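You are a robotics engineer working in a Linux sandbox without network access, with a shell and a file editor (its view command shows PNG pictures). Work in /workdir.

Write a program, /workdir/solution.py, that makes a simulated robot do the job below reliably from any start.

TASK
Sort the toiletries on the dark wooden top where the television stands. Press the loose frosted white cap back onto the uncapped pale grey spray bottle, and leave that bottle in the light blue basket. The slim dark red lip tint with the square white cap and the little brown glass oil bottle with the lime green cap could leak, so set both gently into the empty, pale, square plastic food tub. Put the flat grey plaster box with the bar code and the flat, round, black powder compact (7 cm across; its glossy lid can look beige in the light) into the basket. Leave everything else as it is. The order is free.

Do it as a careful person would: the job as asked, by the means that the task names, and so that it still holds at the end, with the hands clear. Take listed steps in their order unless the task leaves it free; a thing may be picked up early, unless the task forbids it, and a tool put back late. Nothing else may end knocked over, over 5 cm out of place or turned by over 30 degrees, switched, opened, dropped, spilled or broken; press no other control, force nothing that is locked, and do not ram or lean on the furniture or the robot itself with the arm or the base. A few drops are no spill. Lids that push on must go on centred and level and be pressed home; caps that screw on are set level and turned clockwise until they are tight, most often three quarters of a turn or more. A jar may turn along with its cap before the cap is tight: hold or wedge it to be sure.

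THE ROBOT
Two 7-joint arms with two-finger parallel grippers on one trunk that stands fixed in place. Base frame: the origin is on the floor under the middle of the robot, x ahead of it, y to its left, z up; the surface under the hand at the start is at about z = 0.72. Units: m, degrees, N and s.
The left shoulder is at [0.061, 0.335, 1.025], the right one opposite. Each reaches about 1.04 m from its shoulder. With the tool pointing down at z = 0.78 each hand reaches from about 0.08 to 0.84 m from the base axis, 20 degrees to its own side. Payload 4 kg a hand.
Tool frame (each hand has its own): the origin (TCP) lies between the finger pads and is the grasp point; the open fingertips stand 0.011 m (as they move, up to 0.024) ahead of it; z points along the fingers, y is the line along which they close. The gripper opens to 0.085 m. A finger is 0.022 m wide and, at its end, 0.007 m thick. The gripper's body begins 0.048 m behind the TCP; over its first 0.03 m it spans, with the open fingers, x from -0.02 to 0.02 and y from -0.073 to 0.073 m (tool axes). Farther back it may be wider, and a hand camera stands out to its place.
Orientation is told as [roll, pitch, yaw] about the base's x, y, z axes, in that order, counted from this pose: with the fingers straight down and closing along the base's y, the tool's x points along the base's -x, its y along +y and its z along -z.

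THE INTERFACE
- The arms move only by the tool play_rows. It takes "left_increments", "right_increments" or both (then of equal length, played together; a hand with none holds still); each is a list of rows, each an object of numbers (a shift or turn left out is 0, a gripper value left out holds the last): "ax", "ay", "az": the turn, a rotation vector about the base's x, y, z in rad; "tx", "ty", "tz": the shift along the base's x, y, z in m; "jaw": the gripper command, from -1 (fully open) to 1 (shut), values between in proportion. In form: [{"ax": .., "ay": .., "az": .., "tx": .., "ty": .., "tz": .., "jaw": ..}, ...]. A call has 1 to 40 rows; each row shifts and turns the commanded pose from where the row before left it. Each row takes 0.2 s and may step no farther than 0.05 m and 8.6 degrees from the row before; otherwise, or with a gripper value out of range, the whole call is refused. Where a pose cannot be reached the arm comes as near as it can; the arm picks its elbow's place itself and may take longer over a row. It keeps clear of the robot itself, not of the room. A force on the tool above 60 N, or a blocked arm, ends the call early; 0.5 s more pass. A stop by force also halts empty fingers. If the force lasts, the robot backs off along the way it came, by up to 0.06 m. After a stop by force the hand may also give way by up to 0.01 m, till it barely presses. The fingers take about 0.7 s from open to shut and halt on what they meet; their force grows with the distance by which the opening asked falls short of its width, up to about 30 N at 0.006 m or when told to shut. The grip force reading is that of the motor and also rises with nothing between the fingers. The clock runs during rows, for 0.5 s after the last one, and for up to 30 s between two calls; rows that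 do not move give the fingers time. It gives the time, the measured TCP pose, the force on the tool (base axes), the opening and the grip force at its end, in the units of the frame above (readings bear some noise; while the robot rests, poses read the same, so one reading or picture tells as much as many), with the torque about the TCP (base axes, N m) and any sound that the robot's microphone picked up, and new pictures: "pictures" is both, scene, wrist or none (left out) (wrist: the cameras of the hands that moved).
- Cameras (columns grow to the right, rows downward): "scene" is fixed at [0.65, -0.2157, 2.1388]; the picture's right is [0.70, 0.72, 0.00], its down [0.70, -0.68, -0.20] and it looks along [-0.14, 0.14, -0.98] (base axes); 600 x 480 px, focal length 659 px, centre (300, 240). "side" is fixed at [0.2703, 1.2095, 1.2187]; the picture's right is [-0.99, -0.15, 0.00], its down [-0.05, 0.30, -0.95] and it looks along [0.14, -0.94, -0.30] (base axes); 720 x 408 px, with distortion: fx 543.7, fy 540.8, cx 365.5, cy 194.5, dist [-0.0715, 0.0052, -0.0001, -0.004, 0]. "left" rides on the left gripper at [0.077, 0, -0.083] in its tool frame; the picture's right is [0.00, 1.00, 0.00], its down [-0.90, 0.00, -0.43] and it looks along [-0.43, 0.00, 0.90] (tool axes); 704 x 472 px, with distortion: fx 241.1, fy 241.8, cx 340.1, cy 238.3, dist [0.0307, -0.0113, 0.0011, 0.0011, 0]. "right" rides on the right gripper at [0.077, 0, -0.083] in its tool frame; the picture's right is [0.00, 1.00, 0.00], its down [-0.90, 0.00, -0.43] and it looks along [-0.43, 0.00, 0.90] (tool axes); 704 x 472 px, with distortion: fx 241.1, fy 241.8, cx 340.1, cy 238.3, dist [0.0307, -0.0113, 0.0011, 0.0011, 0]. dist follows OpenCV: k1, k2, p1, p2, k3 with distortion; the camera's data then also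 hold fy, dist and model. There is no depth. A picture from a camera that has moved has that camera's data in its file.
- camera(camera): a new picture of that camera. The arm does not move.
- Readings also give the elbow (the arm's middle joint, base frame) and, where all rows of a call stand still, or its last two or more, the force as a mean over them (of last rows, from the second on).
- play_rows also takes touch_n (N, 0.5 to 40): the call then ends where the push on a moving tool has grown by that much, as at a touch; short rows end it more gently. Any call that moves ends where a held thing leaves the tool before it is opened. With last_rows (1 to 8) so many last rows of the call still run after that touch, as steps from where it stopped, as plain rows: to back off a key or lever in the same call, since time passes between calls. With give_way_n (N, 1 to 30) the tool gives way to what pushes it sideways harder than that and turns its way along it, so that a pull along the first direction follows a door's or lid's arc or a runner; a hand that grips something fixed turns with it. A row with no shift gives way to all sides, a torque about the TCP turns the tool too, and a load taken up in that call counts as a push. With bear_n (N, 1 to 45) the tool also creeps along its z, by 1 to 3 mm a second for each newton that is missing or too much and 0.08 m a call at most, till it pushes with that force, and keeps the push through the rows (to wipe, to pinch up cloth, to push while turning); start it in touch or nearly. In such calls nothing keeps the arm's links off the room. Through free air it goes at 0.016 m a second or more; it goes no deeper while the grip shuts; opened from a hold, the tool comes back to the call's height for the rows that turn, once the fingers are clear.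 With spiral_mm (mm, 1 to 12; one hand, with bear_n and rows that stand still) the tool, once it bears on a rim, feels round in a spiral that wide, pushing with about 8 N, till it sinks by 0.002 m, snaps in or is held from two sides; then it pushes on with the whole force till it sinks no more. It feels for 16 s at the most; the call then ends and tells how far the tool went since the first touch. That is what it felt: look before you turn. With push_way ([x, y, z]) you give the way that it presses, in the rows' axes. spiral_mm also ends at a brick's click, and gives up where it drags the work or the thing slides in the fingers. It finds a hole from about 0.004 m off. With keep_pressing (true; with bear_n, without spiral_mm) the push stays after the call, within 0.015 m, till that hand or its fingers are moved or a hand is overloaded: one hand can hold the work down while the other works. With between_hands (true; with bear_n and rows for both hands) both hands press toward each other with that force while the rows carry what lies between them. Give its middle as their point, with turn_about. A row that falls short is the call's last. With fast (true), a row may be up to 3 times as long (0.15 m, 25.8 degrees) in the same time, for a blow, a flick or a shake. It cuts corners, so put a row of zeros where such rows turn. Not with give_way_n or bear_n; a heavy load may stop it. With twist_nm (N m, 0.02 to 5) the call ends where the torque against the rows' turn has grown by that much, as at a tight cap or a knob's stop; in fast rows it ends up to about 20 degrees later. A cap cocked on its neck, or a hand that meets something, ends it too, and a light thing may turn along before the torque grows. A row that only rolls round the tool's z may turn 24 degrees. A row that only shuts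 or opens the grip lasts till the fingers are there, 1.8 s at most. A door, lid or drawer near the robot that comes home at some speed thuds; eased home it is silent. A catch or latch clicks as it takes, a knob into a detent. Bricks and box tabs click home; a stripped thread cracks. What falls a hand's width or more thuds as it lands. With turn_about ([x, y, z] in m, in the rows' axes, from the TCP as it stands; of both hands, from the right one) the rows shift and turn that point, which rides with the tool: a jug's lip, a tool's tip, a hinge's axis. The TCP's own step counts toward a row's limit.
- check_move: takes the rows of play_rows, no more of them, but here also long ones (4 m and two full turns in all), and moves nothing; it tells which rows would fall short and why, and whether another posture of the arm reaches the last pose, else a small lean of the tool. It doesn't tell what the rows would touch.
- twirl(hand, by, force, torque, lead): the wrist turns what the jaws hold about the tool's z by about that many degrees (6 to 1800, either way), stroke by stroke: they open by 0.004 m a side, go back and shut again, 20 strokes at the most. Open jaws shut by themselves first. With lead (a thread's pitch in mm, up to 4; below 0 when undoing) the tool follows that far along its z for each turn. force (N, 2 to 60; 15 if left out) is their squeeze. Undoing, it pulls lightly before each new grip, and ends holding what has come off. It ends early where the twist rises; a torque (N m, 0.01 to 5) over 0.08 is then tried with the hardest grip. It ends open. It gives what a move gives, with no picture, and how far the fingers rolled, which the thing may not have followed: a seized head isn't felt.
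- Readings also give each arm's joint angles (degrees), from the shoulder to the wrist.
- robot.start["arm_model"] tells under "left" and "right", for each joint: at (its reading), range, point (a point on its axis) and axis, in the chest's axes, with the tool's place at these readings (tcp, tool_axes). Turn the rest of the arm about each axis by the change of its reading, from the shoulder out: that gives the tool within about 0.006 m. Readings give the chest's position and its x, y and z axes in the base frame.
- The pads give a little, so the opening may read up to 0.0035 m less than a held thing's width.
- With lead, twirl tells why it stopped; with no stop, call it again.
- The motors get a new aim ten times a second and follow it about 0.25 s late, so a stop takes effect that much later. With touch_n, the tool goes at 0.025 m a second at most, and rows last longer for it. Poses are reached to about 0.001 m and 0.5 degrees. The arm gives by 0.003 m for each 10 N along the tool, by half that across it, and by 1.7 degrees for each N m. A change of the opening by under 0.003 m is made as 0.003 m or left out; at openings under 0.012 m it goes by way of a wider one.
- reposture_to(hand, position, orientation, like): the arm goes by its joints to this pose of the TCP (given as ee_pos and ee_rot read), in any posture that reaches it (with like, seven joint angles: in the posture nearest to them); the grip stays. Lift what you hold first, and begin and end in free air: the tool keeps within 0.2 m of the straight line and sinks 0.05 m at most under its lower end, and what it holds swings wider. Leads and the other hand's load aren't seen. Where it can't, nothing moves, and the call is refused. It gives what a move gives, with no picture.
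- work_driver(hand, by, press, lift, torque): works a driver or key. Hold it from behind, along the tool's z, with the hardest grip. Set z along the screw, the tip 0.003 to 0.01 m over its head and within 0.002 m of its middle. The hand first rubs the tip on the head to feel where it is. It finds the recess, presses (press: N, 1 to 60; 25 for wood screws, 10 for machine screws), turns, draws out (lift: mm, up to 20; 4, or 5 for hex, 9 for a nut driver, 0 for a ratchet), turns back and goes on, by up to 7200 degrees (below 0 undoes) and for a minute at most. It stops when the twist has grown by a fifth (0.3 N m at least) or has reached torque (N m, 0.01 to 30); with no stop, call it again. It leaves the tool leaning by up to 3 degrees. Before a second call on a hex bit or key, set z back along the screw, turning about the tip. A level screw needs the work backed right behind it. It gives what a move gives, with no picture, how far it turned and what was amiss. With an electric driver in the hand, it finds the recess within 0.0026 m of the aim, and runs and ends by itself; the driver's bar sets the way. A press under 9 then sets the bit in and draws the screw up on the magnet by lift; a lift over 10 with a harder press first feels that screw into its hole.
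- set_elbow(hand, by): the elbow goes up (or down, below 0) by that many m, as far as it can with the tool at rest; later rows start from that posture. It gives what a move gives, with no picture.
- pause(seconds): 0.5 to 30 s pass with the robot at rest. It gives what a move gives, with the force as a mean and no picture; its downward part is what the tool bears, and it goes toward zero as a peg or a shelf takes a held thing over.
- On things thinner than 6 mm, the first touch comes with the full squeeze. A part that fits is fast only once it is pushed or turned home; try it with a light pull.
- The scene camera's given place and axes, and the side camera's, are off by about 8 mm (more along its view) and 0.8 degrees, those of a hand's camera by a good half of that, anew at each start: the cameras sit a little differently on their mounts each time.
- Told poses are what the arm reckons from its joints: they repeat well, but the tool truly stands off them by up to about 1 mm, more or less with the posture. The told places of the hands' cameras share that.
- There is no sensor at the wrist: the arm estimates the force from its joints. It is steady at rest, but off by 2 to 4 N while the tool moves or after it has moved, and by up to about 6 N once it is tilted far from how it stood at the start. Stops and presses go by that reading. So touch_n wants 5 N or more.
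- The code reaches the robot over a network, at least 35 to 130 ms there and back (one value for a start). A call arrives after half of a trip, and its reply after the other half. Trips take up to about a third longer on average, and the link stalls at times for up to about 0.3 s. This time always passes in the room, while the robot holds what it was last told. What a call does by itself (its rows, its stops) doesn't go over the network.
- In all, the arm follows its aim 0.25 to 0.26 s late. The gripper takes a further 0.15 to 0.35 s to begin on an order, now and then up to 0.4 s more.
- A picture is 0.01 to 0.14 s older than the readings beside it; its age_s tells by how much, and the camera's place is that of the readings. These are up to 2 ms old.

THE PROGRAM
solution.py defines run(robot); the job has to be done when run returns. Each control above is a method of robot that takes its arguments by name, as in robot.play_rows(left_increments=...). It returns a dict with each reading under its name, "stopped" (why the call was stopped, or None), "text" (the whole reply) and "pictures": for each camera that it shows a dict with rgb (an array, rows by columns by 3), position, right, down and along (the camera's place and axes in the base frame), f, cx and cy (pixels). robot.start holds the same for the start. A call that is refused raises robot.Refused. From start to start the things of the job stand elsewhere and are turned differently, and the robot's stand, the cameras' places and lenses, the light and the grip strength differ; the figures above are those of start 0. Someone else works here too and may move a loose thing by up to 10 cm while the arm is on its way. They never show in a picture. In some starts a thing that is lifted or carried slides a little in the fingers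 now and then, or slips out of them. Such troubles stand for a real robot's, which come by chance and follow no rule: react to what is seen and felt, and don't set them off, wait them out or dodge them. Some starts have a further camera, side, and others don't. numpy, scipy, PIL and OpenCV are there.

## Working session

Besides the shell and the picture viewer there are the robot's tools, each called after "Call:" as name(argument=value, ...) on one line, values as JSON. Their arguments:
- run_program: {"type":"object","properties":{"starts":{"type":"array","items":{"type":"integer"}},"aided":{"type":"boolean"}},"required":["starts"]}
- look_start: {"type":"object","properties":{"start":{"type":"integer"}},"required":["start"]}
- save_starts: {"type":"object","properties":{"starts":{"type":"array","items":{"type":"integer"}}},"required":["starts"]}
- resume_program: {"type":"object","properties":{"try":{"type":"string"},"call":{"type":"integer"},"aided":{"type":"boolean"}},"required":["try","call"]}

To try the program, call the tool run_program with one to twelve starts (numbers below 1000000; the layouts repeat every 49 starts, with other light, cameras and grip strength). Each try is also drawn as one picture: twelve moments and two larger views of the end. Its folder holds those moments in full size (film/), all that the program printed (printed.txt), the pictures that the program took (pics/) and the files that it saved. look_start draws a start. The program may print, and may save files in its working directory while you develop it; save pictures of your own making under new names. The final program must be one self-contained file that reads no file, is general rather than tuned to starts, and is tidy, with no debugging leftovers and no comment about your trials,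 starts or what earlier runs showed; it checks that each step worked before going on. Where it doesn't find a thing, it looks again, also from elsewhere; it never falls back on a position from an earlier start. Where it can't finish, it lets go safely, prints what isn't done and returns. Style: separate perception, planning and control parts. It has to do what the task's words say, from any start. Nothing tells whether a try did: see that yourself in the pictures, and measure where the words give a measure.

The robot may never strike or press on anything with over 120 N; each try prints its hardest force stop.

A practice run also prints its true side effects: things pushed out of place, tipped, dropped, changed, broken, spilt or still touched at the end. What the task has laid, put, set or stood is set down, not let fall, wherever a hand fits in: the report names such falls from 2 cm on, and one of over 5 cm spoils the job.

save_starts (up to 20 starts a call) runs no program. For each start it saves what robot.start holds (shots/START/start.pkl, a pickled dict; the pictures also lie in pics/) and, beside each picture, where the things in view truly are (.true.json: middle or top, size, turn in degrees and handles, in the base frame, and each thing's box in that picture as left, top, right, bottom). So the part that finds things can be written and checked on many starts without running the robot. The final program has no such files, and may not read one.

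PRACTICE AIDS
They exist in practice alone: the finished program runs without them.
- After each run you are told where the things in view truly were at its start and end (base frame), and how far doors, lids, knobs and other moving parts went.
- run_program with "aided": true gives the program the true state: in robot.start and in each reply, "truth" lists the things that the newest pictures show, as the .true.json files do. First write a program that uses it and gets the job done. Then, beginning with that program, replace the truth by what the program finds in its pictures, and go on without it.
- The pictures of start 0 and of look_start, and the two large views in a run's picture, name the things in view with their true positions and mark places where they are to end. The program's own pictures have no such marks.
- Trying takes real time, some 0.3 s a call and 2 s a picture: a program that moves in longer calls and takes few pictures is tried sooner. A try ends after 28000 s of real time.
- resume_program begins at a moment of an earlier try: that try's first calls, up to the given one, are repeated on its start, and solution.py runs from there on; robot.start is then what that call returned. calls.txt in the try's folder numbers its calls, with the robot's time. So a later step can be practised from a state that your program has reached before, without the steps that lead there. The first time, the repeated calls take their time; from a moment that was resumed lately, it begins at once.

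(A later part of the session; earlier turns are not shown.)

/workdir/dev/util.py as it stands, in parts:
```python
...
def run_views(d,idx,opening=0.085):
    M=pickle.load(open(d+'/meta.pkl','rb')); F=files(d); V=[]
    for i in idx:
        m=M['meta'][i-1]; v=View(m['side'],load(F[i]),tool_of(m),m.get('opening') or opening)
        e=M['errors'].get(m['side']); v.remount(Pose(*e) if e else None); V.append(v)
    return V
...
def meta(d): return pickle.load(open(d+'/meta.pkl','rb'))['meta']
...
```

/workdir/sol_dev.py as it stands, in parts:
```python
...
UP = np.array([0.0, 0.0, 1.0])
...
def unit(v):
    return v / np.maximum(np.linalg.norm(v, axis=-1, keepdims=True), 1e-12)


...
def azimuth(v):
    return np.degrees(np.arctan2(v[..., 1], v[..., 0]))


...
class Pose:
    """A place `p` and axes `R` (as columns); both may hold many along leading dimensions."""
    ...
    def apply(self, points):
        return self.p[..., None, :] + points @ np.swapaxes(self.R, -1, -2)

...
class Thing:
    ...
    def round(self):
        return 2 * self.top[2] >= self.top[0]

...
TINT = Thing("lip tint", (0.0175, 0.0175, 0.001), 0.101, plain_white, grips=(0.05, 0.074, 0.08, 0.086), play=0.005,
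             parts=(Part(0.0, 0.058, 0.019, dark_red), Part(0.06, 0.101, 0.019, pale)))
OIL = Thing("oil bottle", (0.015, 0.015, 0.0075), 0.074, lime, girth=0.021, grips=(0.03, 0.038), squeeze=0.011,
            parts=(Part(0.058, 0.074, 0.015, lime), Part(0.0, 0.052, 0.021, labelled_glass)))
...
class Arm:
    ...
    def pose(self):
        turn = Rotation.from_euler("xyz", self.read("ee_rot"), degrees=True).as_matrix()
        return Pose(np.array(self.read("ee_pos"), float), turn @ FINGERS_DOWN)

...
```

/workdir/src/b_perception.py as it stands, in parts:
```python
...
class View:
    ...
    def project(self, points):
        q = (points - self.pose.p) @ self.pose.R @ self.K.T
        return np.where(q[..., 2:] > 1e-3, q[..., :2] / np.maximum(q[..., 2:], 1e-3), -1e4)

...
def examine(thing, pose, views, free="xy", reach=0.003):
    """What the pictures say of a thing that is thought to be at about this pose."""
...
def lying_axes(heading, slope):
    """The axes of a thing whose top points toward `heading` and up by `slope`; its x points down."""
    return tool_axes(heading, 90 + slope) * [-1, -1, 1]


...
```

Call:
run_program(starts=[10,15,16,12,14,20], aided=true)

```text
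start 10: the program ran to its end; ended at 1011 s after 1102 calls; force stops 0; side effects: none; picture: runs/043_start10/film.png
truly, at the start (base frame, m): face mist bottle middle [0.517, -0.021, 0.779], turned -15.0 degrees; lip tint middle [0.604, 0.133, 0.757], turned -110.0 degrees; food box middle [0.878, 0.424, 0.745], turned 63.0 degrees; hair oil bottle middle [0.799, 0.149, 0.755], turned -135.0 degrees; powder compact middle [0.834, 0.284, 0.725], turned 116.0 degrees; plastic basket middle [0.561, 0.051, 0.774], turned -148.0 degrees; plaster box middle [0.326, -0.13, 0.729], turned -85.0 degrees; television middle [0.609, -0.206, 0.925], turned -135.0 degrees; face mist bottle button middle [0.517, -0.021, 0.848], slid to -0.0 (shut 0.0, open 0.005); face mist bottle cap middle [0.481, -0.113, 0.738], turned -135.0 degrees; body scrub tube middle [0.5, 0.023, 0.782], turned 144.0 degrees; lip tint cap middle [0.604, 0.133, 0.803], turned -110.0 degrees; floss box lid middle [0.461, -0.2, 0.733], turned to -0.0 degrees (shut 0.0, open 105.0); pill box lid middle [0.371, -0.125, 0.732], turned to -0.0 degrees (shut 0.0, open 105.0); eraser middle [0.427, -0.193, 0.724], turned -130.0 degrees; floss box middle [0.461, -0.2, 0.725], turned -148.0 degrees
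truly, at the end (base frame, m): face mist bottle middle [0.517, -0.021, 0.779], turned -15.0 degrees; lip tint middle [0.717, 0.229, 0.729], turned -13.0 degrees; food box middle [0.878, 0.424, 0.745], turned 63.0 degrees; hair oil bottle middle [0.861, 0.419, 0.758], turned 25.0 degrees; powder compact middle [0.834, 0.284, 0.725], turned 116.0 degrees; plastic basket middle [0.561, 0.051, 0.774], turned -148.0 degrees; plaster box middle [0.326, -0.13, 0.729], turned -85.0 degrees; pill box lid middle [0.371, -0.125, 0.732], turned to -0.0 degrees (shut 0.0, open 105.0); face mist bottle button middle [0.517, -0.021, 0.848], slid to -0.0 (shut 0.0, open 0.005); battery pack middle [0.365, -0.212, 0.728], turned -131.0 degrees; paper slip middle [0.417, -0.086, 0.72], its own corners [[0.427, -0.037, 0.72], [0.369, -0.103, 0.72], [0.407, -0.136, 0.72], [0.465, -0.069, 0.72]], 100% lying open; eraser middle [0.427, -0.193, 0.724], turned -130.0 degrees; face wash tube middle [0.525, 0.083, 0.782], turned 95.0 degrees; face mist bottle cap middle [0.481, -0.113, 0.738], turned -135.0 degrees; hair pin middle [0.39, -0.255, 0.723], turned -139.0 degrees; body scrub tube middle [0.5, 0.023, 0.782], turned 144.0 degrees
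truly, parts that move: face mist bottle button slides from 0 (shut) to 5 (open) mm: -0 at the start, -0 to -0 on the way, -0 at the end; floss box lid turns from 0 (shut) to 105 (open) degrees: -0 at the start, -0 to -0 on the way, -0 at the end; pill box lid turns from 0 (shut) to 105 (open) degrees: -0 at the start, -0 to -0 on the way, -0 at the end; television power button slides from 0 (shut) to 2 (open) mm: -0 at the start, -0 to -0 on the way, -0 at the end; powder compact lid turns from 0 (shut) to 110 (open) degrees: -0 at the start, -0 to -0 on the way, -0 at the end; earbud case lid turns from 0 (shut) to 105 (open) degrees: -0 at the start, -0 to -0 on the way, -0 at the end
oil bottle []
lip tint ['the fingers did not get round the lip tint']
t=1011 hooks  ['306.2 !! Trouble the fingers did not get round the oil bottle', '664.1 !! Trouble the fingers did not get round the lip tint', '830.1 !! Trouble the fingers did not get round the lip tint', '1006.9 !! Trouble the fingers did not get round the lip tint']

start 15: the program ran to its end; ended at 509 s after 474 calls; force stops 0; side effects: none; picture: runs/043_start15/film.png
truly, at the start (base frame, m): face mist bottle middle [0.588, -0.021, 0.779], turned -15.0 degrees; lip tint middle [0.675, 0.133, 0.757], turned -110.0 degrees; food box middle [0.929, 0.294, 0.745], turned 108.0 degrees; hair oil bottle middle [0.87, 0.148, 0.755], turned -135.0 degrees; powder compact middle [0.744, 0.233, 0.725], turned -55.0 degrees; plastic basket middle [0.632, 0.051, 0.774], turned -148.0 degrees; plaster box middle [0.397, -0.13, 0.729], turned -85.0 degrees; face mist bottle button middle [0.588, -0.021, 0.848], slid to -0.0 (shut 0.0, open 0.005); television middle [0.68, -0.206, 0.925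], turned -135.0 degrees; body scrub tube middle [0.571, 0.023, 0.782], turned 144.0 degrees; pill box lid middle [0.442, -0.125, 0.732], turned to -0.0 degrees (shut 0.0, open 105.0); face mist bottle cap middle [0.552, -0.113, 0.738], turned -135.0 degrees; pill box middle [0.442, -0.125, 0.724], turned -157.0 degrees; paper slip middle [0.488, -0.086, 0.72], its own corners [[0.498, -0.037, 0.72], [0.44, -0.103, 0.72], [0.478, -0.136, 0.72], [0.536, -0.069, 0.72]], 100% lying open; day cream tube middle [0.568, 0.065, 0.78], turned 116.0 degrees; floss box lid middle [0.531, -0.2, 0.733], turned to -0.0 degrees (shut 0.0, open 105.0)
truly, at the end (base frame, m): face mist bottle middle [0.588, -0.021, 0.779], turned -15.0 degrees; lip tint middle [0.754, 0.145, 0.729], turned -74.0 degrees; food box middle [0.929, 0.294, 0.745], turned 108.0 degrees; hair oil bottle middle [0.834, 0.131, 0.731], turned -170.0 degrees; powder compact middle [0.744, 0.234, 0.726], turned -54.0 degrees; plastic basket middle [0.632, 0.051, 0.774], turned -148.0 degrees; plaster box middle [0.397, -0.13, 0.729], turned -85.0 degrees; pill box lid middle [0.442, -0.125, 0.732], turned to -0.0 degrees (shut 0.0, open 105.0); face mist bottle button middle [0.588, -0.021, 0.848], slid to -0.0 (shut 0.0, open 0.005); battery pack middle [0.436, -0.212, 0.728], turned -131.0 degrees; paper slip middle [0.488, -0.086, 0.72], its own corners [[0.498, -0.037, 0.72], [0.44, -0.103, 0.72], [0.478, -0.136, 0.72], [0.536, -0.069, 0.72]], 100% lying open; eraser middle [0.498, -0.193, 0.724], turned -130.0 degrees; face mist bottle cap middle [0.552, -0.113, 0.738], turned -135.0 degrees; body scrub tube middle [0.571, 0.023, 0.782], turned 144.0 degrees; hair pin middle [0.46, -0.255, 0.723], turned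 -139.0 degrees; television middle [0.68, -0.206, 0.925], turned -135.0 degrees
truly, parts that move: face mist bottle button slides from 0 (shut) to 5 (open) mm: -0 at the start, -0 to -0 on the way, -0 at the end; pill box lid turns from 0 (shut) to 105 (open) degrees: -0 at the start, -0 to -0 on the way, -0 at the end; floss box lid turns from 0 (shut) to 105 (open) degrees: -0 at the start, -0 to -0 on the way, -0 at the end; earbud case lid turns from 0 (shut) to 105 (open) degrees: -0 at the start, -0 to -0 on the way, -0 at the end; powder compact lid turns from 0 (shut) to 110 (open) degrees: -0 at the start, -0 to -0 on the way, -0 at the end; television power button slides from 0 (shut) to 2 (open) mm: -0 at the start, -0 to -0 on the way, -0 at the end
oil bottle ['no way to take and place the oil bottle']
lip tint ['no way to take and place the lip tint']
t=509 hooks  ['149.2 !! Trouble no way to take and place the oil bottle', '216.9 !! Trouble no way to take and place the oil bottle', '279.6 !! Trouble no way to take and place the oil bottle', '368.6 !! Trouble no way to take and place the lip tint', '439.8 !! Trouble no way to take and place the lip tint', '495.4 !! Trouble no way to take and place the lip tint']

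start 16: the program ran to its end; ended at 730 s after 821 calls; force stops 0; side effects: none; picture: runs/043_start16/film.png
truly, at the start (base frame, m): face mist bottle middle [0.482, -0.056, 0.779], turned -15.0 degrees; lip tint middle [0.569, 0.098, 0.757], turned -110.0 degrees; food box middle [0.863, 0.361, 0.745], turned -176.0 degrees; hair oil bottle middle [0.764, 0.113, 0.755], turned -135.0 degrees; powder compact middle [0.693, 0.247, 0.725], turned 171.0 degrees; plastic basket middle [0.526, 0.016, 0.774], turned -148.0 degrees; plaster box middle [0.291, -0.165, 0.729], turned -85.0 degrees; face mist bottle button middle [0.482, -0.056, 0.848], slid to -0.0 (shut 0.0, open 0.005); television middle [0.574, -0.241, 0.925], turned -135.0 degrees; body scrub tube middle [0.465, -0.012, 0.782], turned 144.0 degrees; day cream tube middle [0.462, 0.029, 0.78], turned 116.0 degrees; baby shoe middle [0.539, -0.001, 0.774]; face wash tube middle [0.489, 0.048, 0.782], turned 95.0 degrees; lip tint cap middle [0.569, 0.098, 0.803], turned -110.0 degrees; face mist bottle cap middle [0.445, -0.148, 0.738], turned -135.0 degrees; baby shoe middle [0.586, 0.033, 0.774]
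truly, at the end (base frame, m): face mist bottle middle [0.482, -0.056, 0.779], turned -15.0 degrees; lip tint middle [0.804, 0.329, 0.729], turned 22.0 degrees; food box middle [0.865, 0.362, 0.745], turned -175.0 degrees; hair oil bottle middle [0.851, 0.347, 0.758], turned -11.0 degrees; powder compact middle [0.693, 0.247, 0.725], turned 171.0 degrees; plastic basket middle [0.526, 0.016, 0.774], turned -148.0 degrees; plaster box middle [0.291, -0.165, 0.729], turned -85.0 degrees; face mist bottle button middle [0.482, -0.056, 0.848], slid to -0.0 (shut 0.0, open 0.005); pill box lid middle [0.336, -0.16, 0.732], turned to -0.0 degrees (shut 0.0, open 105.0); paper slip middle [0.382, -0.122, 0.72], its own corners [[0.392, -0.072, 0.72], [0.334, -0.138, 0.72], [0.372, -0.171, 0.72], [0.43, -0.105, 0.72]], 100% lying open; body scrub tube middle [0.465, -0.012, 0.782], turned 144.0 degrees; battery pack middle [0.33, -0.248, 0.728], turned -131.0 degrees; face mist bottle cap middle [0.445, -0.148, 0.738], turned -135.0 degrees; day cream tube middle [0.462, 0.029, 0.78], turned 116.0 degrees; television middle [0.574, -0.241, 0.925], turned -135.0 degrees; eraser middle [0.392, -0.228, 0.724], turned -130.0 degrees
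truly, parts that move: face mist bottle button slides from 0 (shut) to 5 (open) mm: -0 at the start, -0 to -0 on the way, -0 at the end; pill box lid turns from 0 (shut) to 105 (open) degrees: -0 at the start, -0 to -0 on the way, -0 at the end; powder compact lid turns from 0 (shut) to 110 (open) degrees: -0 at the start, -0 to -0 on the way, -0 at the end; television power button slides from 0 (shut) to 2 (open) mm: -0 at the start, -0 to -0 on the way, -0 at the end; floss box lid turns from 0 (shut) to 105 (open) degrees: -0 at the start, -0 to -0 on the way, -0 at the end; earbud case lid turns from 0 (shut) to 105 (open) degrees: -0 at the start, -0 to -0 on the way, -0 at the end
oil bottle []
lip tint ['the fingers did not get round the lip tint']
t=730 hooks  ['468.1 !! Trouble the fingers did not get round the lip tint', '606.2 !! Trouble the fingers did not get round the lip tint', '726.0 !! Trouble the fingers did not get round the lip tint']

start 12: the program ran to its end; ended at 505 s after 500 calls; force stops 0; side effects: none; picture: runs/043_start12/film.png
truly, at the start (base frame, m): face mist bottle middle [0.481, 0.351, 0.779], turned 30.0 degrees; lip tint middle [0.433, 0.521, 0.757], turned -65.0 degrees; food box middle [0.515, 0.922, 0.745], turned -64.0 degrees; hair oil bottle middle [0.56, 0.67, 0.755], turned -90.0 degrees; powder compact middle [0.448, 0.676, 0.725], turned -113.0 degrees; plastic basket middle [0.461, 0.433, 0.774], turned -103.0 degrees; plaster box middle [0.423, 0.138, 0.729], turned -40.0 degrees; lip tint cap middle [0.433, 0.521, 0.803], turned -65.0 degrees; lid middle [0.56, 0.67, 0.787], turned -90.0 degrees; baby shoe middle [0.491, 0.488, 0.774]; cotton pad box middle [0.593, 0.551, 0.775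], turned -90.0 degrees; face mist bottle button middle [0.481, 0.351, 0.848], slid to -0.0 (shut 0.0, open 0.005); face wash tube middle [0.413, 0.43, 0.782], turned 140.0 degrees; baby shoe middle [0.482, 0.43, 0.774]; powder compact lid middle [0.448, 0.676, 0.735], turned to -0.0 degrees (shut 0.0, open 110.0); soap box middle [0.484, 0.487, 0.74], turned -13.0 degrees
truly, at the end (base frame, m): face mist bottle middle [0.481, 0.351, 0.779], turned 30.0 degrees; lip tint middle [0.532, 0.915, 0.757], turned -100.0 degrees; food box middle [0.515, 0.922, 0.745], turned -64.0 degrees; hair oil bottle middle [0.497, 0.927, 0.758], turned 15.0 degrees; powder compact middle [0.448, 0.676, 0.725], turned -113.0 degrees; plastic basket middle [0.461, 0.433, 0.774], turned -103.0 degrees; plaster box middle [0.423, 0.138, 0.729], turned -40.0 degrees; powder compact lid middle [0.448, 0.676, 0.735], turned to -0.0 degrees (shut 0.0, open 110.0); face wash tube middle [0.413, 0.43, 0.782], turned 140.0 degrees; day cream tube middle [0.406, 0.397, 0.78], turned 161.0 degrees; baby shoe middle [0.491, 0.488, 0.774]; earbud case lid middle [0.597, -0.004, 0.738], turned to -0.0 degrees (shut 0.0, open 105.0); coat button middle [0.55, 0.029, 0.722], turned -90.0 degrees; earbud case middle [0.597, -0.004, 0.727], turned -86.0 degrees; soap box middle [0.484, 0.487, 0.74], turned -13.0 degrees; battery pack middle [0.508, 0.108, 0.728], turned -86.0 degrees
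truly, parts that move: face mist bottle button slides from 0 (shut) to 5 (open) mm: -0 at the start, -0 to -0 on the way, -0 at the end; powder compact lid turns from 0 (shut) to 110 (open) degrees: -0 at the start, -0 to -0 on the way, -0 at the end; pill box lid turns from 0 (shut) to 105 (open) degrees: -0 at the start, -0 to -0 on the way, -0 at the end; earbud case lid turns from 0 (shut) to 105 (open) degrees: -0 at the start, -0 to -0 on the way, -0 at the end; floss box lid turns from 0 (shut) to 105 (open) degrees: -0 at the start, -0 to -0 on the way, -0 at the end; television power button slides from 0 (shut) to 2 (open) mm: -0 at the start, -0 to -0 on the way, -0 at the end
oil bottle []
lip tint []
t=505 hooks  []

start 14: the program ran to its end; ended at 565 s after 592 calls; force stops 0; side effects: none; picture: runs/043_start14/film.png
truly, at the start (base frame, m): face mist bottle middle [0.517, -0.091, 0.779], turned -15.0 degrees; lip tint middle [0.604, 0.062, 0.757], turned -110.0 degrees; food box middle [0.835, 0.25, 0.745], turned 19.0 degrees; hair oil bottle middle [0.799, 0.078, 0.755], turned -135.0 degrees; powder compact middle [0.916, 0.152, 0.725], turned 22.0 degrees; plastic basket middle [0.561, -0.019, 0.774], turned -148.0 degrees; plaster box middle [0.326, -0.201, 0.729], turned -85.0 degrees; television middle [0.609, -0.277, 0.925], turned -135.0 degrees; face mist bottle button middle [0.517, -0.091, 0.848], slid to -0.0 (shut 0.0, open 0.005); lip tint cap middle [0.604, 0.062, 0.803], turned -110.0 degrees; face wash tube middle [0.525, 0.012, 0.782], turned 95.0 degrees; day cream tube middle [0.497, -0.006, 0.78], turned 116.0 degrees; body scrub tube middle [0.5, -0.048, 0.782], turned 144.0 degrees; baby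 shoe middle [0.622, -0.002, 0.774]; baby shoe middle [0.574, -0.036, 0.774]; day cream tube cap middle [0.497, -0.006, 0.732], turned 116.0 degrees
truly, at the end (base frame, m): face mist bottle middle [0.517, -0.091, 0.779], turned -15.0 degrees; lip tint middle [0.852, 0.242, 0.757], turned -100.0 degrees; food box middle [0.835, 0.25, 0.745], turned 19.0 degrees; hair oil bottle middle [0.818, 0.258, 0.758], turned 36.0 degrees; powder compact middle [0.916, 0.152, 0.725], turned 22.0 degrees; plastic basket middle [0.561, -0.019, 0.774], turned -148.0 degrees; plaster box middle [0.326, -0.201, 0.729], turned -85.0 degrees; face mist bottle button middle [0.517, -0.091, 0.848], slid to -0.0 (shut 0.0, open 0.005); pill box lid middle [0.371, -0.196, 0.732], turned to -0.0 degrees (shut 0.0, open 105.0); paper slip middle [0.417, -0.157, 0.72], its own corners [[0.427, -0.107, 0.72], [0.369, -0.174, 0.72], [0.407, -0.206, 0.72], [0.465, -0.14, 0.72]], 100% lying open; body scrub tube middle [0.5, -0.048, 0.782], turned 144.0 degrees; battery pack middle [0.365, -0.283, 0.728], turned -131.0 degrees; face mist bottle cap middle [0.481, -0.184, 0.738], turned -135.0 degrees; day cream tube middle [0.497, -0.006, 0.78], turned 116.0 degrees; television middle [0.609, -0.277, 0.925], turned -135.0 degrees; eraser middle [0.427, -0.264, 0.724], turned -130.0 degrees
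truly, parts that move: face mist bottle button slides from 0 (shut) to 5 (open) mm: -0 at the start, -0 to -0 on the way, -0 at the end; pill box lid turns from 0 (shut) to 105 (open) degrees: -0 at the start, -0 to -0 on the way, -0 at the end; television power button slides from 0 (shut) to 2 (open) mm: -0 at the start, -0 to -0 on the way, -0 at the end; powder compact lid turns from 0 (shut) to 110 (open) degrees: -0 at the start, -0 to -0 on the way, -0 at the end; floss box lid turns from 0 (shut) to 105 (open) degrees: -0 at the start, -0 to -0 on the way, -0 at the end; earbud case lid turns from 0 (shut) to 105 (open) degrees: -0 at the start, -0 to -0 on the way, -0 at the end
oil bottle []
lip tint []
t=565 hooks  ['152.6 !! OutOfReach no free way for the right hand', '183.8 !! OutOfReach the right arm cannot follow the path', '351.9 !! Trouble the fingers did not get round the oil bottle']

start 20: the program ran to its end; ended at 454 s after 440 calls; force stops 0; side effects: none; picture: runs/043_start20/film.png
truly, at the start (base frame, m): face mist bottle middle [0.623, -0.056, 0.779], turned -15.0 degrees; lip tint middle [0.71, 0.098, 0.757], turned -110.0 degrees; food box middle [0.914, 0.25, 0.745], turned 17.0 degrees; hair oil bottle middle [0.905, 0.113, 0.755], turned -135.0 degrees; powder compact middle [0.805, 0.147, 0.725], turned -81.0 degrees; plastic basket middle [0.667, 0.016, 0.774], turned -148.0 degrees; plaster box middle [0.432, -0.165, 0.729], turned -85.0 degrees; face mist bottle button middle [0.623, -0.056, 0.848], slid to -0.0 (shut 0.0, open 0.005); television middle [0.715, -0.241, 0.925], turned -135.0 degrees; pill box lid middle [0.477, -0.16, 0.732], turned to -0.0 degrees (shut 0.0, open 105.0); pill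 box middle [0.478, -0.16, 0.724], turned -157.0 degrees; body scrub tube middle [0.607, -0.012, 0.782], turned 144.0 degrees; paper slip middle [0.523, -0.122, 0.72], its own corners [[0.533, -0.072, 0.72], [0.476, -0.138, 0.72], [0.513, -0.171, 0.72], [0.571, -0.105, 0.72]], 100% lying open; face mist bottle cap middle [0.587, -0.148, 0.738], turned -135.0 degrees; battery pack middle [0.471, -0.248, 0.728], turned -131.0 degrees; day cream tube middle [0.603, 0.029, 0.78], turned 116.0 degrees
truly, at the end (base frame, m): face mist bottle middle [0.623, -0.056, 0.779], turned -15.0 degrees; lip tint middle [0.873, 0.153, 0.729], turned -133.0 degrees; food box middle [0.915, 0.252, 0.745], turned 19.0 degrees; hair oil bottle middle [0.923, 0.267, 0.758], turned -70.0 degrees; powder compact middle [0.805, 0.146, 0.726], turned -81.0 degrees; plastic basket middle [0.667, 0.016, 0.774], turned -148.0 degrees; plaster box middle [0.432, -0.165, 0.729], turned -85.0 degrees; pill box lid middle [0.477, -0.16, 0.732], turned to -0.0 degrees (shut 0.0, open 105.0); face mist bottle button middle [0.623, -0.056, 0.848], slid to -0.0 (shut 0.0, open 0.005); battery pack middle [0.471, -0.248, 0.728], turned -131.0 degrees; paper slip middle [0.523, -0.122, 0.72], its own corners [[0.533, -0.072, 0.72], [0.476, -0.138, 0.72], [0.513, -0.171, 0.72], [0.571, -0.105, 0.72]], 100% lying open; eraser middle [0.533, -0.228, 0.724], turned -130.0 degrees; hair pin middle [0.496, -0.291, 0.723], turned -139.0 degrees; face mist bottle cap middle [0.587, -0.148, 0.738], turned -135.0 degrees; television middle [0.715, -0.241, 0.925], turned -135.0 degrees; clear pin tray middle [0.502, -0.294, 0.726], turned -133.0 degrees
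truly, parts that move: face mist bottle button slides from 0 (shut) to 5 (open) mm: -0 at the start, -0 to -0 on the way, -0 at the end; pill box lid turns from 0 (shut) to 105 (open) degrees: -0 at the start, -0 to -0 on the way, -0 at the end; earbud case lid turns from 0 (shut) to 105 (open) degrees: -0 at the start, -0 to -0 on the way, -0 at the end; powder compact lid turns from 0 (shut) to 110 (open) degrees: -0 at the start, -0 to -0 on the way, -0 at the end; television power button slides from 0 (shut) to 2 (open) mm: -0 at the start, -0 to -0 on the way, -0 at the end; floss box lid turns from 0 (shut) to 105 (open) degrees: -0 at the start, -0 to -0 on the way, -0 at the end
oil bottle []
lip tint ['no way to take and place the lip tint']
t=454 hooks  ['317.6 !! Trouble no way to take and place the lip tint', '375.7 !! Trouble no way to take and place the lip tint', '436.3 !! Trouble no way to take and place the lip tint']
```

```bash
cd /workdir; for s in 10 16; do echo "== $s"; awk '/TOPPLE/{f=1} f' runs/043_start$s/log.txt | grep -vE "locate (basket|spray|cap|plaster|powder|tub)|confirm#[0-9]* (basket|spray|cap|plaster|powder|tub)|X#" | cut -c1-150 | head -64; done
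```

```text
== 10
 92.2 TOPPLE oil bottle [0.759 0.099 0.882]
148.1 confirm#39 lip tint True 0.71 1.00 err [-0.5, -1.6, 0.0] tilt 0
148.1 locate lip tint err [-0.5, -1.6, 0.0] tilt 0 None
148.1   rod#39 oil bottle ('0.97', 'err [0.6, -2.5, -0.5] tilt 90', 90)
148.1 locate oil bottle err [0.6, -2.5, -0.5] tilt 90 None
148.1 MOVE oil bottle left False L-90 tilts [90, 90] overlap 0.0440 play 0.008 2s
175.6 confirm#40 oil bottle True 0.91 1.00 err [-1.5, -1.3, -0.5] tilt 90
181.1   lower 0.7749 False l [0.7596, 0.1958, 0.7756] h-161 l0 q[23, 80, 144] F[-1.4, 0.4, 1.4] o0.0373/0
181.1 confirm#41 oil bottle True 0.88 1.00 err [-1.7, -1.1, -0.5] tilt 90
183.8   lower 0.7459 False l [0.7595, 0.1961, 0.7457] h-161 l0 q[24, 77, 144] F[-1.6, -1.5, 2.1] o0.0373/0
183.8 confirm#42 oil bottle True 0.77 1.00 err [-4.7, -2.8, -0.5] tilt 90
185.2   grip l [0.7596, 0.1961, 0.7462] h-161 l0 q[24, 77, 144] F[-1.7, -1.1, 2.1] o0.0205/33
185.2 confirm#43 oil bottle True 0.86 1.00 err [0.7, -0.5, 0.5] tilt 90
204.9   lower 0.7582 False l [0.7657, 0.2177, 0.7586] h0 l0 q[4, 78, -10] F[-1.3, -1.8, -0.5] o0.0205/32
207.5   lower 0.7062 True l [0.7667, 0.2179, 0.7461] h0 l0 q[4, 78, -10] F[-1.3, -2.1, 0.9] o0.0205/32
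209.8 LEFT [0.793 0.217 0.73 ] [-1.  0. -0.]
214.9 confirm#46 oil bottle True 0.91 1.00 err [1.6, -1.2, -0.5] tilt 90
214.9 locate oil bottle err [1.6, -1.2, -0.5] tilt 90 None
214.9 MOVE oil bottle right False L45 tilts [90, 0] overlap 0.0360 play 0.008 0s
225.0 confirm#47 oil bottle False 0.74 1.00 err [-7.2, -0.6, -0.5] tilt 90
230.3 confirm#50 oil bottle False 0.72 1.00 err [-8.9, 0.4, -0.5] tilt 90
230.3   rod#50 oil bottle ('0.72', 'err [-8.9, 0.4, -0.5] tilt 90', 90)
230.3 locate oil bottle err [-8.9, 0.4, -0.5] tilt 90 None
230.3 MOVE oil bottle right False L45 tilts [90, 0] overlap 0.0440 play 0.008 0s
236.0 confirm#51 oil bottle True 0.75 1.00 err [-8.6, -0.8, -0.5] tilt 90
241.1   lower 0.7748 False r [0.7387, 0.2191, 0.774] h176 l-45 q[55, 57, 106] F[-1.2, 2.6, 2.0] o0.0370/0
241.1 confirm#52 oil bottle False 0.68 1.00 err [-15.3, 0.6, -0.5] tilt 90
250.6 confirm#55 oil bottle True 0.73 1.00 err [-9.3, 0.2, -0.5] tilt 90
250.6 locate oil bottle err [-9.3, 0.2, -0.5] tilt 90 None
250.6 MOVE oil bottle right False L45 tilts [90, 0] overlap 0.0440 play 0.008 0s
254.1 confirm#56 oil bottle True 0.75 1.00 err [-7.7, -0.9, -0.5] tilt 90
262.0   lower 0.7748 False r [0.7394, 0.2187, 0.7755] h176 l-45 q[56, 56, 106] F[0.2, 1.1, 1.5] o0.0370/0
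262.0 confirm#57 oil bottle True 0.72 1.00 err [-12.0, 0.5, -0.5] tilt 90
265.5   lower 0.7467 False r [0.7348, 0.2196, 0.7453] h179 l-45 q[57, 51, 103] F[-0.2, 2.1, 2.2] o0.0370/0
265.5 confirm#58 oil bottle False 0.57 1.00 err [-29.0, 7.9, -0.5] tilt 90
274.2 confirm#61 oil bottle True 0.73 1.00 err [-9.4, 0.1, -0.5] tilt 90
274.2 locate oil bottle err [-9.4, 0.1, -0.5] tilt 90 None
274.2 MOVE oil bottle right False L45 tilts [90, 0] overlap 0.0440 play 0.008 2s
277.4 confirm#62 oil bottle True 0.75 1.00 err [-8.6, -0.7, -0.5] tilt 90
280.4   lower 0.7748 False r [0.7384, 0.2192, 0.7751] h-179 l-45 q[57, 50, 105] F[-2.2, 2.9, 2.2] o0.0370/0
280.4 confirm#63 oil bottle False 0.72 1.00 err [-14.1, 0.7, -0.5] tilt 90
287.6 confirm#66 oil bottle True 0.74 1.00 err [-9.3, 0.3, -0.5] tilt 90
287.6 locate oil bottle err [-9.3, 0.3, -0.5] tilt 90 None
287.6 MOVE oil bottle right False L45 tilts [90, 0] overlap 0.0440 play 0.008 1s
291.2 confirm#67 oil bottle True 0.76 1.00 err [-4.6, 0.1, -0.5] tilt 90
296.6   lower 0.7748 False r [0.7426, 0.2194, 0.7745] h177 l-45 q[54, 59, 109] F[-3.0, 3.3, 1.0] o0.0370/0
296.6 confirm#68 oil bottle False 0.72 1.00 err [-14.0, 0.5, -0.5] tilt 90
306.2 confirm#71 oil bottle True 0.73 1.00 err [-7.3, -1.3, -0.5] tilt 90
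306.2 locate oil bottle err [-7.3, -1.3, -0.5] tilt 90 None
306.2 !! Trouble the fingers did not get round the oil bottle
358.4 confirm#87 lip tint True 0.89 1.00 err [-0.3, -1.5, 0.0] tilt 0
358.4 locate lip tint err [-0.3, -1.5, 0.0] tilt 0 None
358.4 confirm#87 oil bottle False 0.92 1.00 err [0.6, -1.4, -0.5] tilt 90
358.4   rod#87 oil bottle ('0.92', 'err [0.6, -1.5, -0.5] tilt 90', 90)
358.4 locate oil bottle err [0.6, -1.5, -0.5] tilt 90 None
358.4 MOVE oil bottle right False L-45 tilts [90, 0] overlap 0.0440 play 0.008 0s
380.1 confirm#88 oil bottle True 0.97 1.00 err [0.5, -0.4, -0.5] tilt 90
384.1   lower 0.7749 False r [0.7469, 0.2189, 0.7748] h0 l45 q[29, 48, -67] F[-0.4, 2.2, 2.8] o0.0370/0
384.1 confirm#89 oil bottle True 0.92 1.00 err [-0.5, -0.1, -0.5] tilt 90
386.6   lower 0.7467 False r [0.7472, 0.2192, 0.7478] h0 l45 q[30, 48, -68] F[-0.7, 1.7, 1.4] o0.0370/0
386.6 confirm#90 oil bottle True 0.86 1.00 err [-0.1, 0.1, -0.5] tilt 90
388.0   grip r [0.7472, 0.219, 0.7475] h0 l45 q[30, 48, -68] F[-0.7, 1.6, 1.3] o0.0208/36
388.0 confirm#91 oil bottle True 0.89 1.00 err [-0.3, 0.2, 0.5] tilt 90
412.1   lower 0.7786 False r [0.7394, 0.2586, 0.7779] h-170 l-45 q[48, 45, 116] F[-0.7, 2.4, 2.3] o0.0208/36
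== 16
 94.9 TOPPLE oil bottle [0.763 0.133 0.842]
150.6 confirm#37 lip tint True 0.83 1.00 err [-0.9, -0.6, 0.0] tilt 0
150.6 locate lip tint err [-0.9, -0.6, 0.0] tilt 0 None
150.6   rod#37 oil bottle ('0.89', 'err [0.1, 0.3, -0.6] tilt 90', 90)
150.6 locate oil bottle err [0.1, 0.3, -0.6] tilt 90 None
150.6 MOVE oil bottle left False L68 tilts [90, 0] overlap 0.0360 play 0.008 0s
176.5 confirm#38 oil bottle True 0.86 1.00 err [-1.0, 0.5, -0.6] tilt 90
179.5   lower 0.7748 False l [0.7657, 0.2178, 0.776] h85 l-22 q[-24, 81, -80] F[1.8, -0.4, 0.4] o0.0369/0
179.5 confirm#39 oil bottle False 0.71 1.00 err [0.5, 7.4, -0.6] tilt 90
184.4 confirm#42 oil bottle True 0.89 1.00 err [1.3, -0.4, -0.6] tilt 90
184.4 locate oil bottle err [1.3, -0.4, -0.6] tilt 90 None
184.4 MOVE oil bottle left False L60 tilts [90, 0] overlap 0.0360 play 0.008 1s
188.4 confirm#43 oil bottle False 0.76 1.00 err [0.0, 6.4, -0.6] tilt 90
192.4 confirm#46 oil bottle True 0.87 1.00 err [1.3, -0.0, -0.6] tilt 90
192.4 locate oil bottle err [1.3, -0.0, -0.6] tilt 90 None
192.4 MOVE oil bottle left False L68 tilts [90, 0] overlap 0.0360 play 0.008 0s
194.8 confirm#47 oil bottle True 0.87 1.00 err [-0.2, 0.4, -0.6] tilt 90
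197.8   lower 0.7748 False l [0.7668, 0.2169, 0.7735] h85 l-23 q[-24, 81, -80] F[1.0, -0.2, 0.2] o0.0369/0
197.8 confirm#48 oil bottle False 0.68 1.00 err [1.0, 7.1, -0.6] tilt 90
202.9 confirm#51 oil bottle True 0.88 1.00 err [0.4, 1.6, -0.6] tilt 90
202.9 locate oil bottle err [0.4, 1.6, -0.6] tilt 90 None
202.9 MOVE oil bottle left False L68 tilts [90, 0] overlap 0.0360 play 0.008 1s
206.2 confirm#52 oil bottle True 0.85 1.00 err [-1.1, 0.4, -0.6] tilt 90
213.1   lower 0.7748 False l [0.7651, 0.2168, 0.7743] h81 l-22 q[-23, 85, -79] F[1.0, -0.4, 1.2] o0.0369/0
213.1 confirm#53 oil bottle True 0.70 1.00 err [0.3, 5.5, -0.6] tilt 90
218.0   lower 0.7482 False l [0.7666, 0.2224, 0.749] h81 l-23 q[-23, 83, -77] F[1.4, -0.4, 0.6] o0.0369/0
218.0 confirm#54 oil bottle True 0.60 1.00 err [0.5, 8.5, -0.6] tilt 90
219.3   grip l [0.7664, 0.2224, 0.7489] h81 l-23 q[-23, 83, -77] F[1.2, -0.5, 0.6] o0.0207/25
219.3 confirm#55 oil bottle False 0.78 1.00 err [7.1, 6.7, 0.4] tilt 90
243.9   lower 0.7759 False l [0.7503, 0.308, 0.7754] h-69 l67 q[-58, 70, 128] F[0.7, 0.6, 1.4] o0.0207/25
245.6   lower 0.7239 True l [0.7508, 0.3082, 0.773] h-70 l67 q[-58, 70, 128] F[1.1, 1.2, 2.5] o0.0207/25
248.2 LEFT [0.758 0.291 0.72 ] [0. 0. 1.]
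251.9 confirm#58 oil bottle True 0.96 1.00 err [0.0, 0.4, -0.0] tilt 0
251.9 locate oil bottle err [0.0, 0.4, -0.0] tilt 0 None
251.9 MOVE oil bottle left True L24 tilts [0, 0] overlap 0.0424 play 0.008 0s
260.4 confirm#59 oil bottle True 0.98 1.00 err [0.1, 1.2, -0.0] tilt 0
264.2   lower 0.8287 False l [0.7533, 0.2875, 0.8276] h49 l24 q[8, 50, -66] F[0.9, 1.2, -2.0] o0.0369/0
264.2 confirm#60 oil bottle True 0.68 1.00 err [1.3, 1.9, -0.0] tilt 0
268.5   lower 0.7735 False l [0.7544, 0.2883, 0.773] h50 l24 q[8, 46, -68] F[-0.8, 1.1, -1.5] o0.0369/0
268.5 confirm#61 oil bottle True 0.95 1.00 err [0.4, 0.9, -0.0] tilt 0
270.0   grip l [0.7543, 0.2883, 0.773] h50 l24 q[8, 46, -68] F[-1.0, 1.1, -1.4] o0.0207/25
270.0 confirm#62 oil bottle True 1.00 1.00 err [0.2, 0.1, -0.0] tilt 0
275.8   in hand#63 err [0.5, -0.2, 0.4] tilt 0 seen 1.00 [-0.0, 0.0, -0.3]
282.3   lower 0.7880 False l [0.8455, 0.3465, 0.7888] h0 l24 q[10, 40, -4] F[0.5, 0.1, 0.0] o0.0203/24
285.1   lower 0.7360 True l [0.8455, 0.3467, 0.7759] h0 l24 q[10, 38, -4] F[0.2, -0.1, -0.1] o0.0203/24
292.3 confirm#65 oil bottle True 0.93 1.00 err [0.2, -0.4, -0.1] tilt 0
292.3 locate oil bottle err [0.2, -0.4, -0.1] tilt 0 None
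292.3 PUT oil bottle ([0.85, 0.347, 0.758], -11.0, 0) released [0.85  0.347 0.723] in basket [450.9, 108.6]
295.9 MOVE lip tint left True L24 tilts [0, 0] overlap 0.0150 play 0.005 0s
301.8 confirm#66 lip tint True 1.00 1.00 err [-0.2, 0.3, 0.0] tilt 0
306.1   lower 0.8594 False l [0.5656, 0.0891, 0.8588] h69 l24 q[3, 66, -104] F[-0.3, 1.7, -0.1] o0.0264/0
306.1 confirm#67 lip tint True 1.00 0.88 err [-0.6, 0.2, 0.0] tilt 0
308.2   lower 0.8309 False l [0.5653, 0.0888, 0.8305] h69 l24 q[3, 63, -105] F[-0.6, 1.1, -1.3] o0.0264/0
308.2 confirm#68 lip tint True 1.00 1.00 err [-0.3, 0.4, 0.0] tilt 0
309.5   grip l [0.5653, 0.0888, 0.8309] h69 l24 q[3, 63, -105] F[-0.9, 1.3, -1.3] o0.0181/21
309.5 confirm#69 lip tint True 1.00 0.37 err [0.7, 0.5, 0.0] tilt 0
317.9 TOPPLE lip tint [0.799 0.271 0.761]
367.7   rod#86 lip tint ('0.74', 'err [0.9, -0.5, -0.3] tilt 90', 90)
367.7 locate lip tint err [0.9, -0.5, -0.3] tilt 90 None
367.7 confirm#86 oil bottle True 0.80 1.00 err [0.3, 0.2, -0.1] tilt 0
367.7 locate oil bottle err [0.3, 0.2, -0.1] tilt 0 None
367.7 MOVE lip tint left True L45 tilts [90, 0] overlap 0.0270 play 0.005 0s
394.5 confirm#87 lip tint True 0.59 1.00 err [1.3, -5.1, -0.3] tilt 90
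399.2   lower 0.7729 False l [0.7829, 0.3777, 0.7727] h111 l-45 q[-75, 81, -66] F[0.1, -0.1, 1.7] o0.0279/0
```

```bash
cd /workdir && for s in 16 10; do awk '/TOPPLE lip/{f=1} f' runs/043_start$s/log.txt | grep -E "confirm#[0-9]* lip|MOVE|lower" | cut -c1-130 | head -12; done
cat > dev/rodpics.py <<'EOF'
from dev.rods import *
from PIL import Image
def true_pose(M,t,i):
    a,b,h=PAIR[t]; A=Bq=None
    for m in M[max(0,i-25):i]:
        T={x['name']:x for x in m['truth'] or []}
        if a in T and b in T: A,Bq=T[a],T[b]
    c=np.array(A['centre']); u=unit(np.array(Bq['centre'])-c)
    return Pose(c-h*u,lying_axes(azimuth(u),np.degrees(np.arcsin(u[2]))))
CASES=[('runs/043_start10',OIL,(40,42,47,52,58,89)),('runs/043_start16',OIL,(38,39,43,48,54,55)),('runs/043_start16',TINT,(87,88,89,90,91,92))]
if __name__=='__main__':
  tiles=[]
  for d,t,idx in CASES:
    M=meta(d); V=run_views(d,idx); row=[]
    for i,v in zip(idx,V):
        P=true_pose(M,t,i); s=examine(t,P,[v],reach=0.004)
        x,y=np.round(v.project((P.p+t.height/2*P.R[:,2])[None])[0]).astype(int); r=110
        im=(v.rgb*(0.6+0.4*(v.mask>0))[...,None]).astype(np.uint8).copy()
        for Q,col in((P,(0,255,0)),(s.pose,(255,0,0))):
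            e=v.project(Q.apply(np.outer([0,t.height],UP))).astype(int); cv2.line(im,tuple(e[0].tolist()),tuple(e[1].tolist()),col,1)
        im=np.pad(im,((200,200),(200,200),(0,0)))[y+200-r:y+200+r,x+200-r:x+200+r]
        row.append(cv2.resize(im,(260,260),interpolation=cv2.INTER_CUBIC))
        print(i,'%.2f'%s.score,((s.pose.p+t.height/2*s.pose.R[:,2]-P.p-t.height/2*P.R[:,2])@P.R*1000).round(1),end=' | ')
    print(); tiles.append(np.hstack(row))
  Image.fromarray(np.vstack(tiles)).save('/tmp/oil.png')
EOF
python -m dev.rodpics
```

```text
367.7 MOVE lip tint left True L45 tilts [90, 0] overlap 0.0270 play 0.005 0s
394.5 confirm#87 lip tint True 0.59 1.00 err [1.3, -5.1, -0.3] tilt 90
399.2   lower 0.7729 False l [0.7829, 0.3777, 0.7727] h111 l-45 q[-75, 81, -66] F[0.1, -0.1, 1.7] o0.0279/0
399.2 confirm#88 lip tint False 0.05 1.00 err [-0.5, 2.2, -0.3] tilt 90
404.3 confirm#91 lip tint True 0.72 1.00 err [0.7, -1.5, -0.3] tilt 90
404.3 MOVE lip tint left True L45 tilts [90, 0] overlap 0.0270 play 0.005 0s
406.1 confirm#92 lip tint True 0.59 1.00 err [2.7, -5.2, -0.3] tilt 90
411.1   lower 0.7729 False l [0.7854, 0.3768, 0.7719] h110 l-45 q[-75, 83, -67] F[0.4, 1.0, 1.7] o0.0279/0
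411.1 confirm#93 lip tint False 0.04 1.00 err [-0.8, 3.0, -0.3] tilt 90
416.2 confirm#96 lip tint True 0.70 1.00 err [1.7, -1.9, -0.3] tilt 90
416.2 MOVE lip tint left True L45 tilts [90, 0] overlap 0.0270 play 0.005 0s
419.0 confirm#97 lip tint True 0.59 1.00 err [1.4, -5.3, -0.3] tilt 90
549.0 MOVE lip tint left True L60 tilts [90, 0] overlap 0.0270 play 0.005 0s
575.5 confirm#125 lip tint True 0.83 1.00 err [0.2, -3.4, -0.3] tilt 90
580.2   lower 0.7729 False l [0.7287, 0.2766, 0.7733] h76 l-30 q[-39, 89, -61] F[0.6, -0.6, 4.9] o0.0277/0
580.2 confirm#126 lip tint True 0.67 1.00 err [-1.0, -7.6, -0.3] tilt 90
583.3   lower 0.7483 False l [0.7268, 0.272, 0.7482] h77 l-30 q[-39, 85, -60] F[0.0, -1.8, 3.6] o0.0277/0
583.3 confirm#127 lip tint False 0.41 1.00 err [1.3, -1.0, -0.3] tilt 90
588.8 confirm#130 lip tint False 0.82 1.00 err [0.7, -1.0, -0.3] tilt 90
588.8 MOVE lip tint left True L60 tilts [90, 0] overlap 0.0270 play 0.005 0s
592.9 confirm#131 lip tint True 0.81 1.00 err [0.3, -3.4, -0.3] tilt 90
598.5   lower 0.7729 False l [0.7288, 0.2764, 0.7728] h77 l-30 q[-39, 88, -62] F[0.2, -2.3, 2.9] o0.0277/0
598.5 confirm#132 lip tint True 0.67 1.00 err [-0.9, -7.3, -0.3] tilt 90
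604.2   lower 0.7483 False l [0.7276, 0.2724, 0.7478] h76 l-30 q[-39, 86, -60] F[0.2, -3.3, 3.4] o0.0277/0
40 0.00 [  0.3   4.5 -10.9] | 42 0.00 [-0.1 -9.   3.6] | 47 0.00 [ 0.3 -7.7 -9.5] | 52 0.00 [-0.6  6.3 18.3] | 58 0.00 [ 0.  -9.8 -0.5] | 89 0.41 [  0.1 -10.8  -2.6] | 
38 0.86 [-0.   1.   0.2] | 39 0.71 [-0.2  0.2  6.6] | 43 0.77 [-0.1  1.   3.2] | 48 0.69 [-0.2  0.1  7.7] | 54 0.59 [-0.3  0.3  9.3] | 55 0.79 [-0.  -4.2 10.6] | 
87 0.58 [-0.   1.3 -4. ] | 88 0.05 [-0.   1.7  4. ] | 89 0.76 [-0.  -0.1 -1.1] | 90 0.70 [-0.  -0.1 -0.7] | 91 0.76 [-0.  -0.8 -0.4] | 92 0.59 [-0.   0.5 -4.5] | 
```

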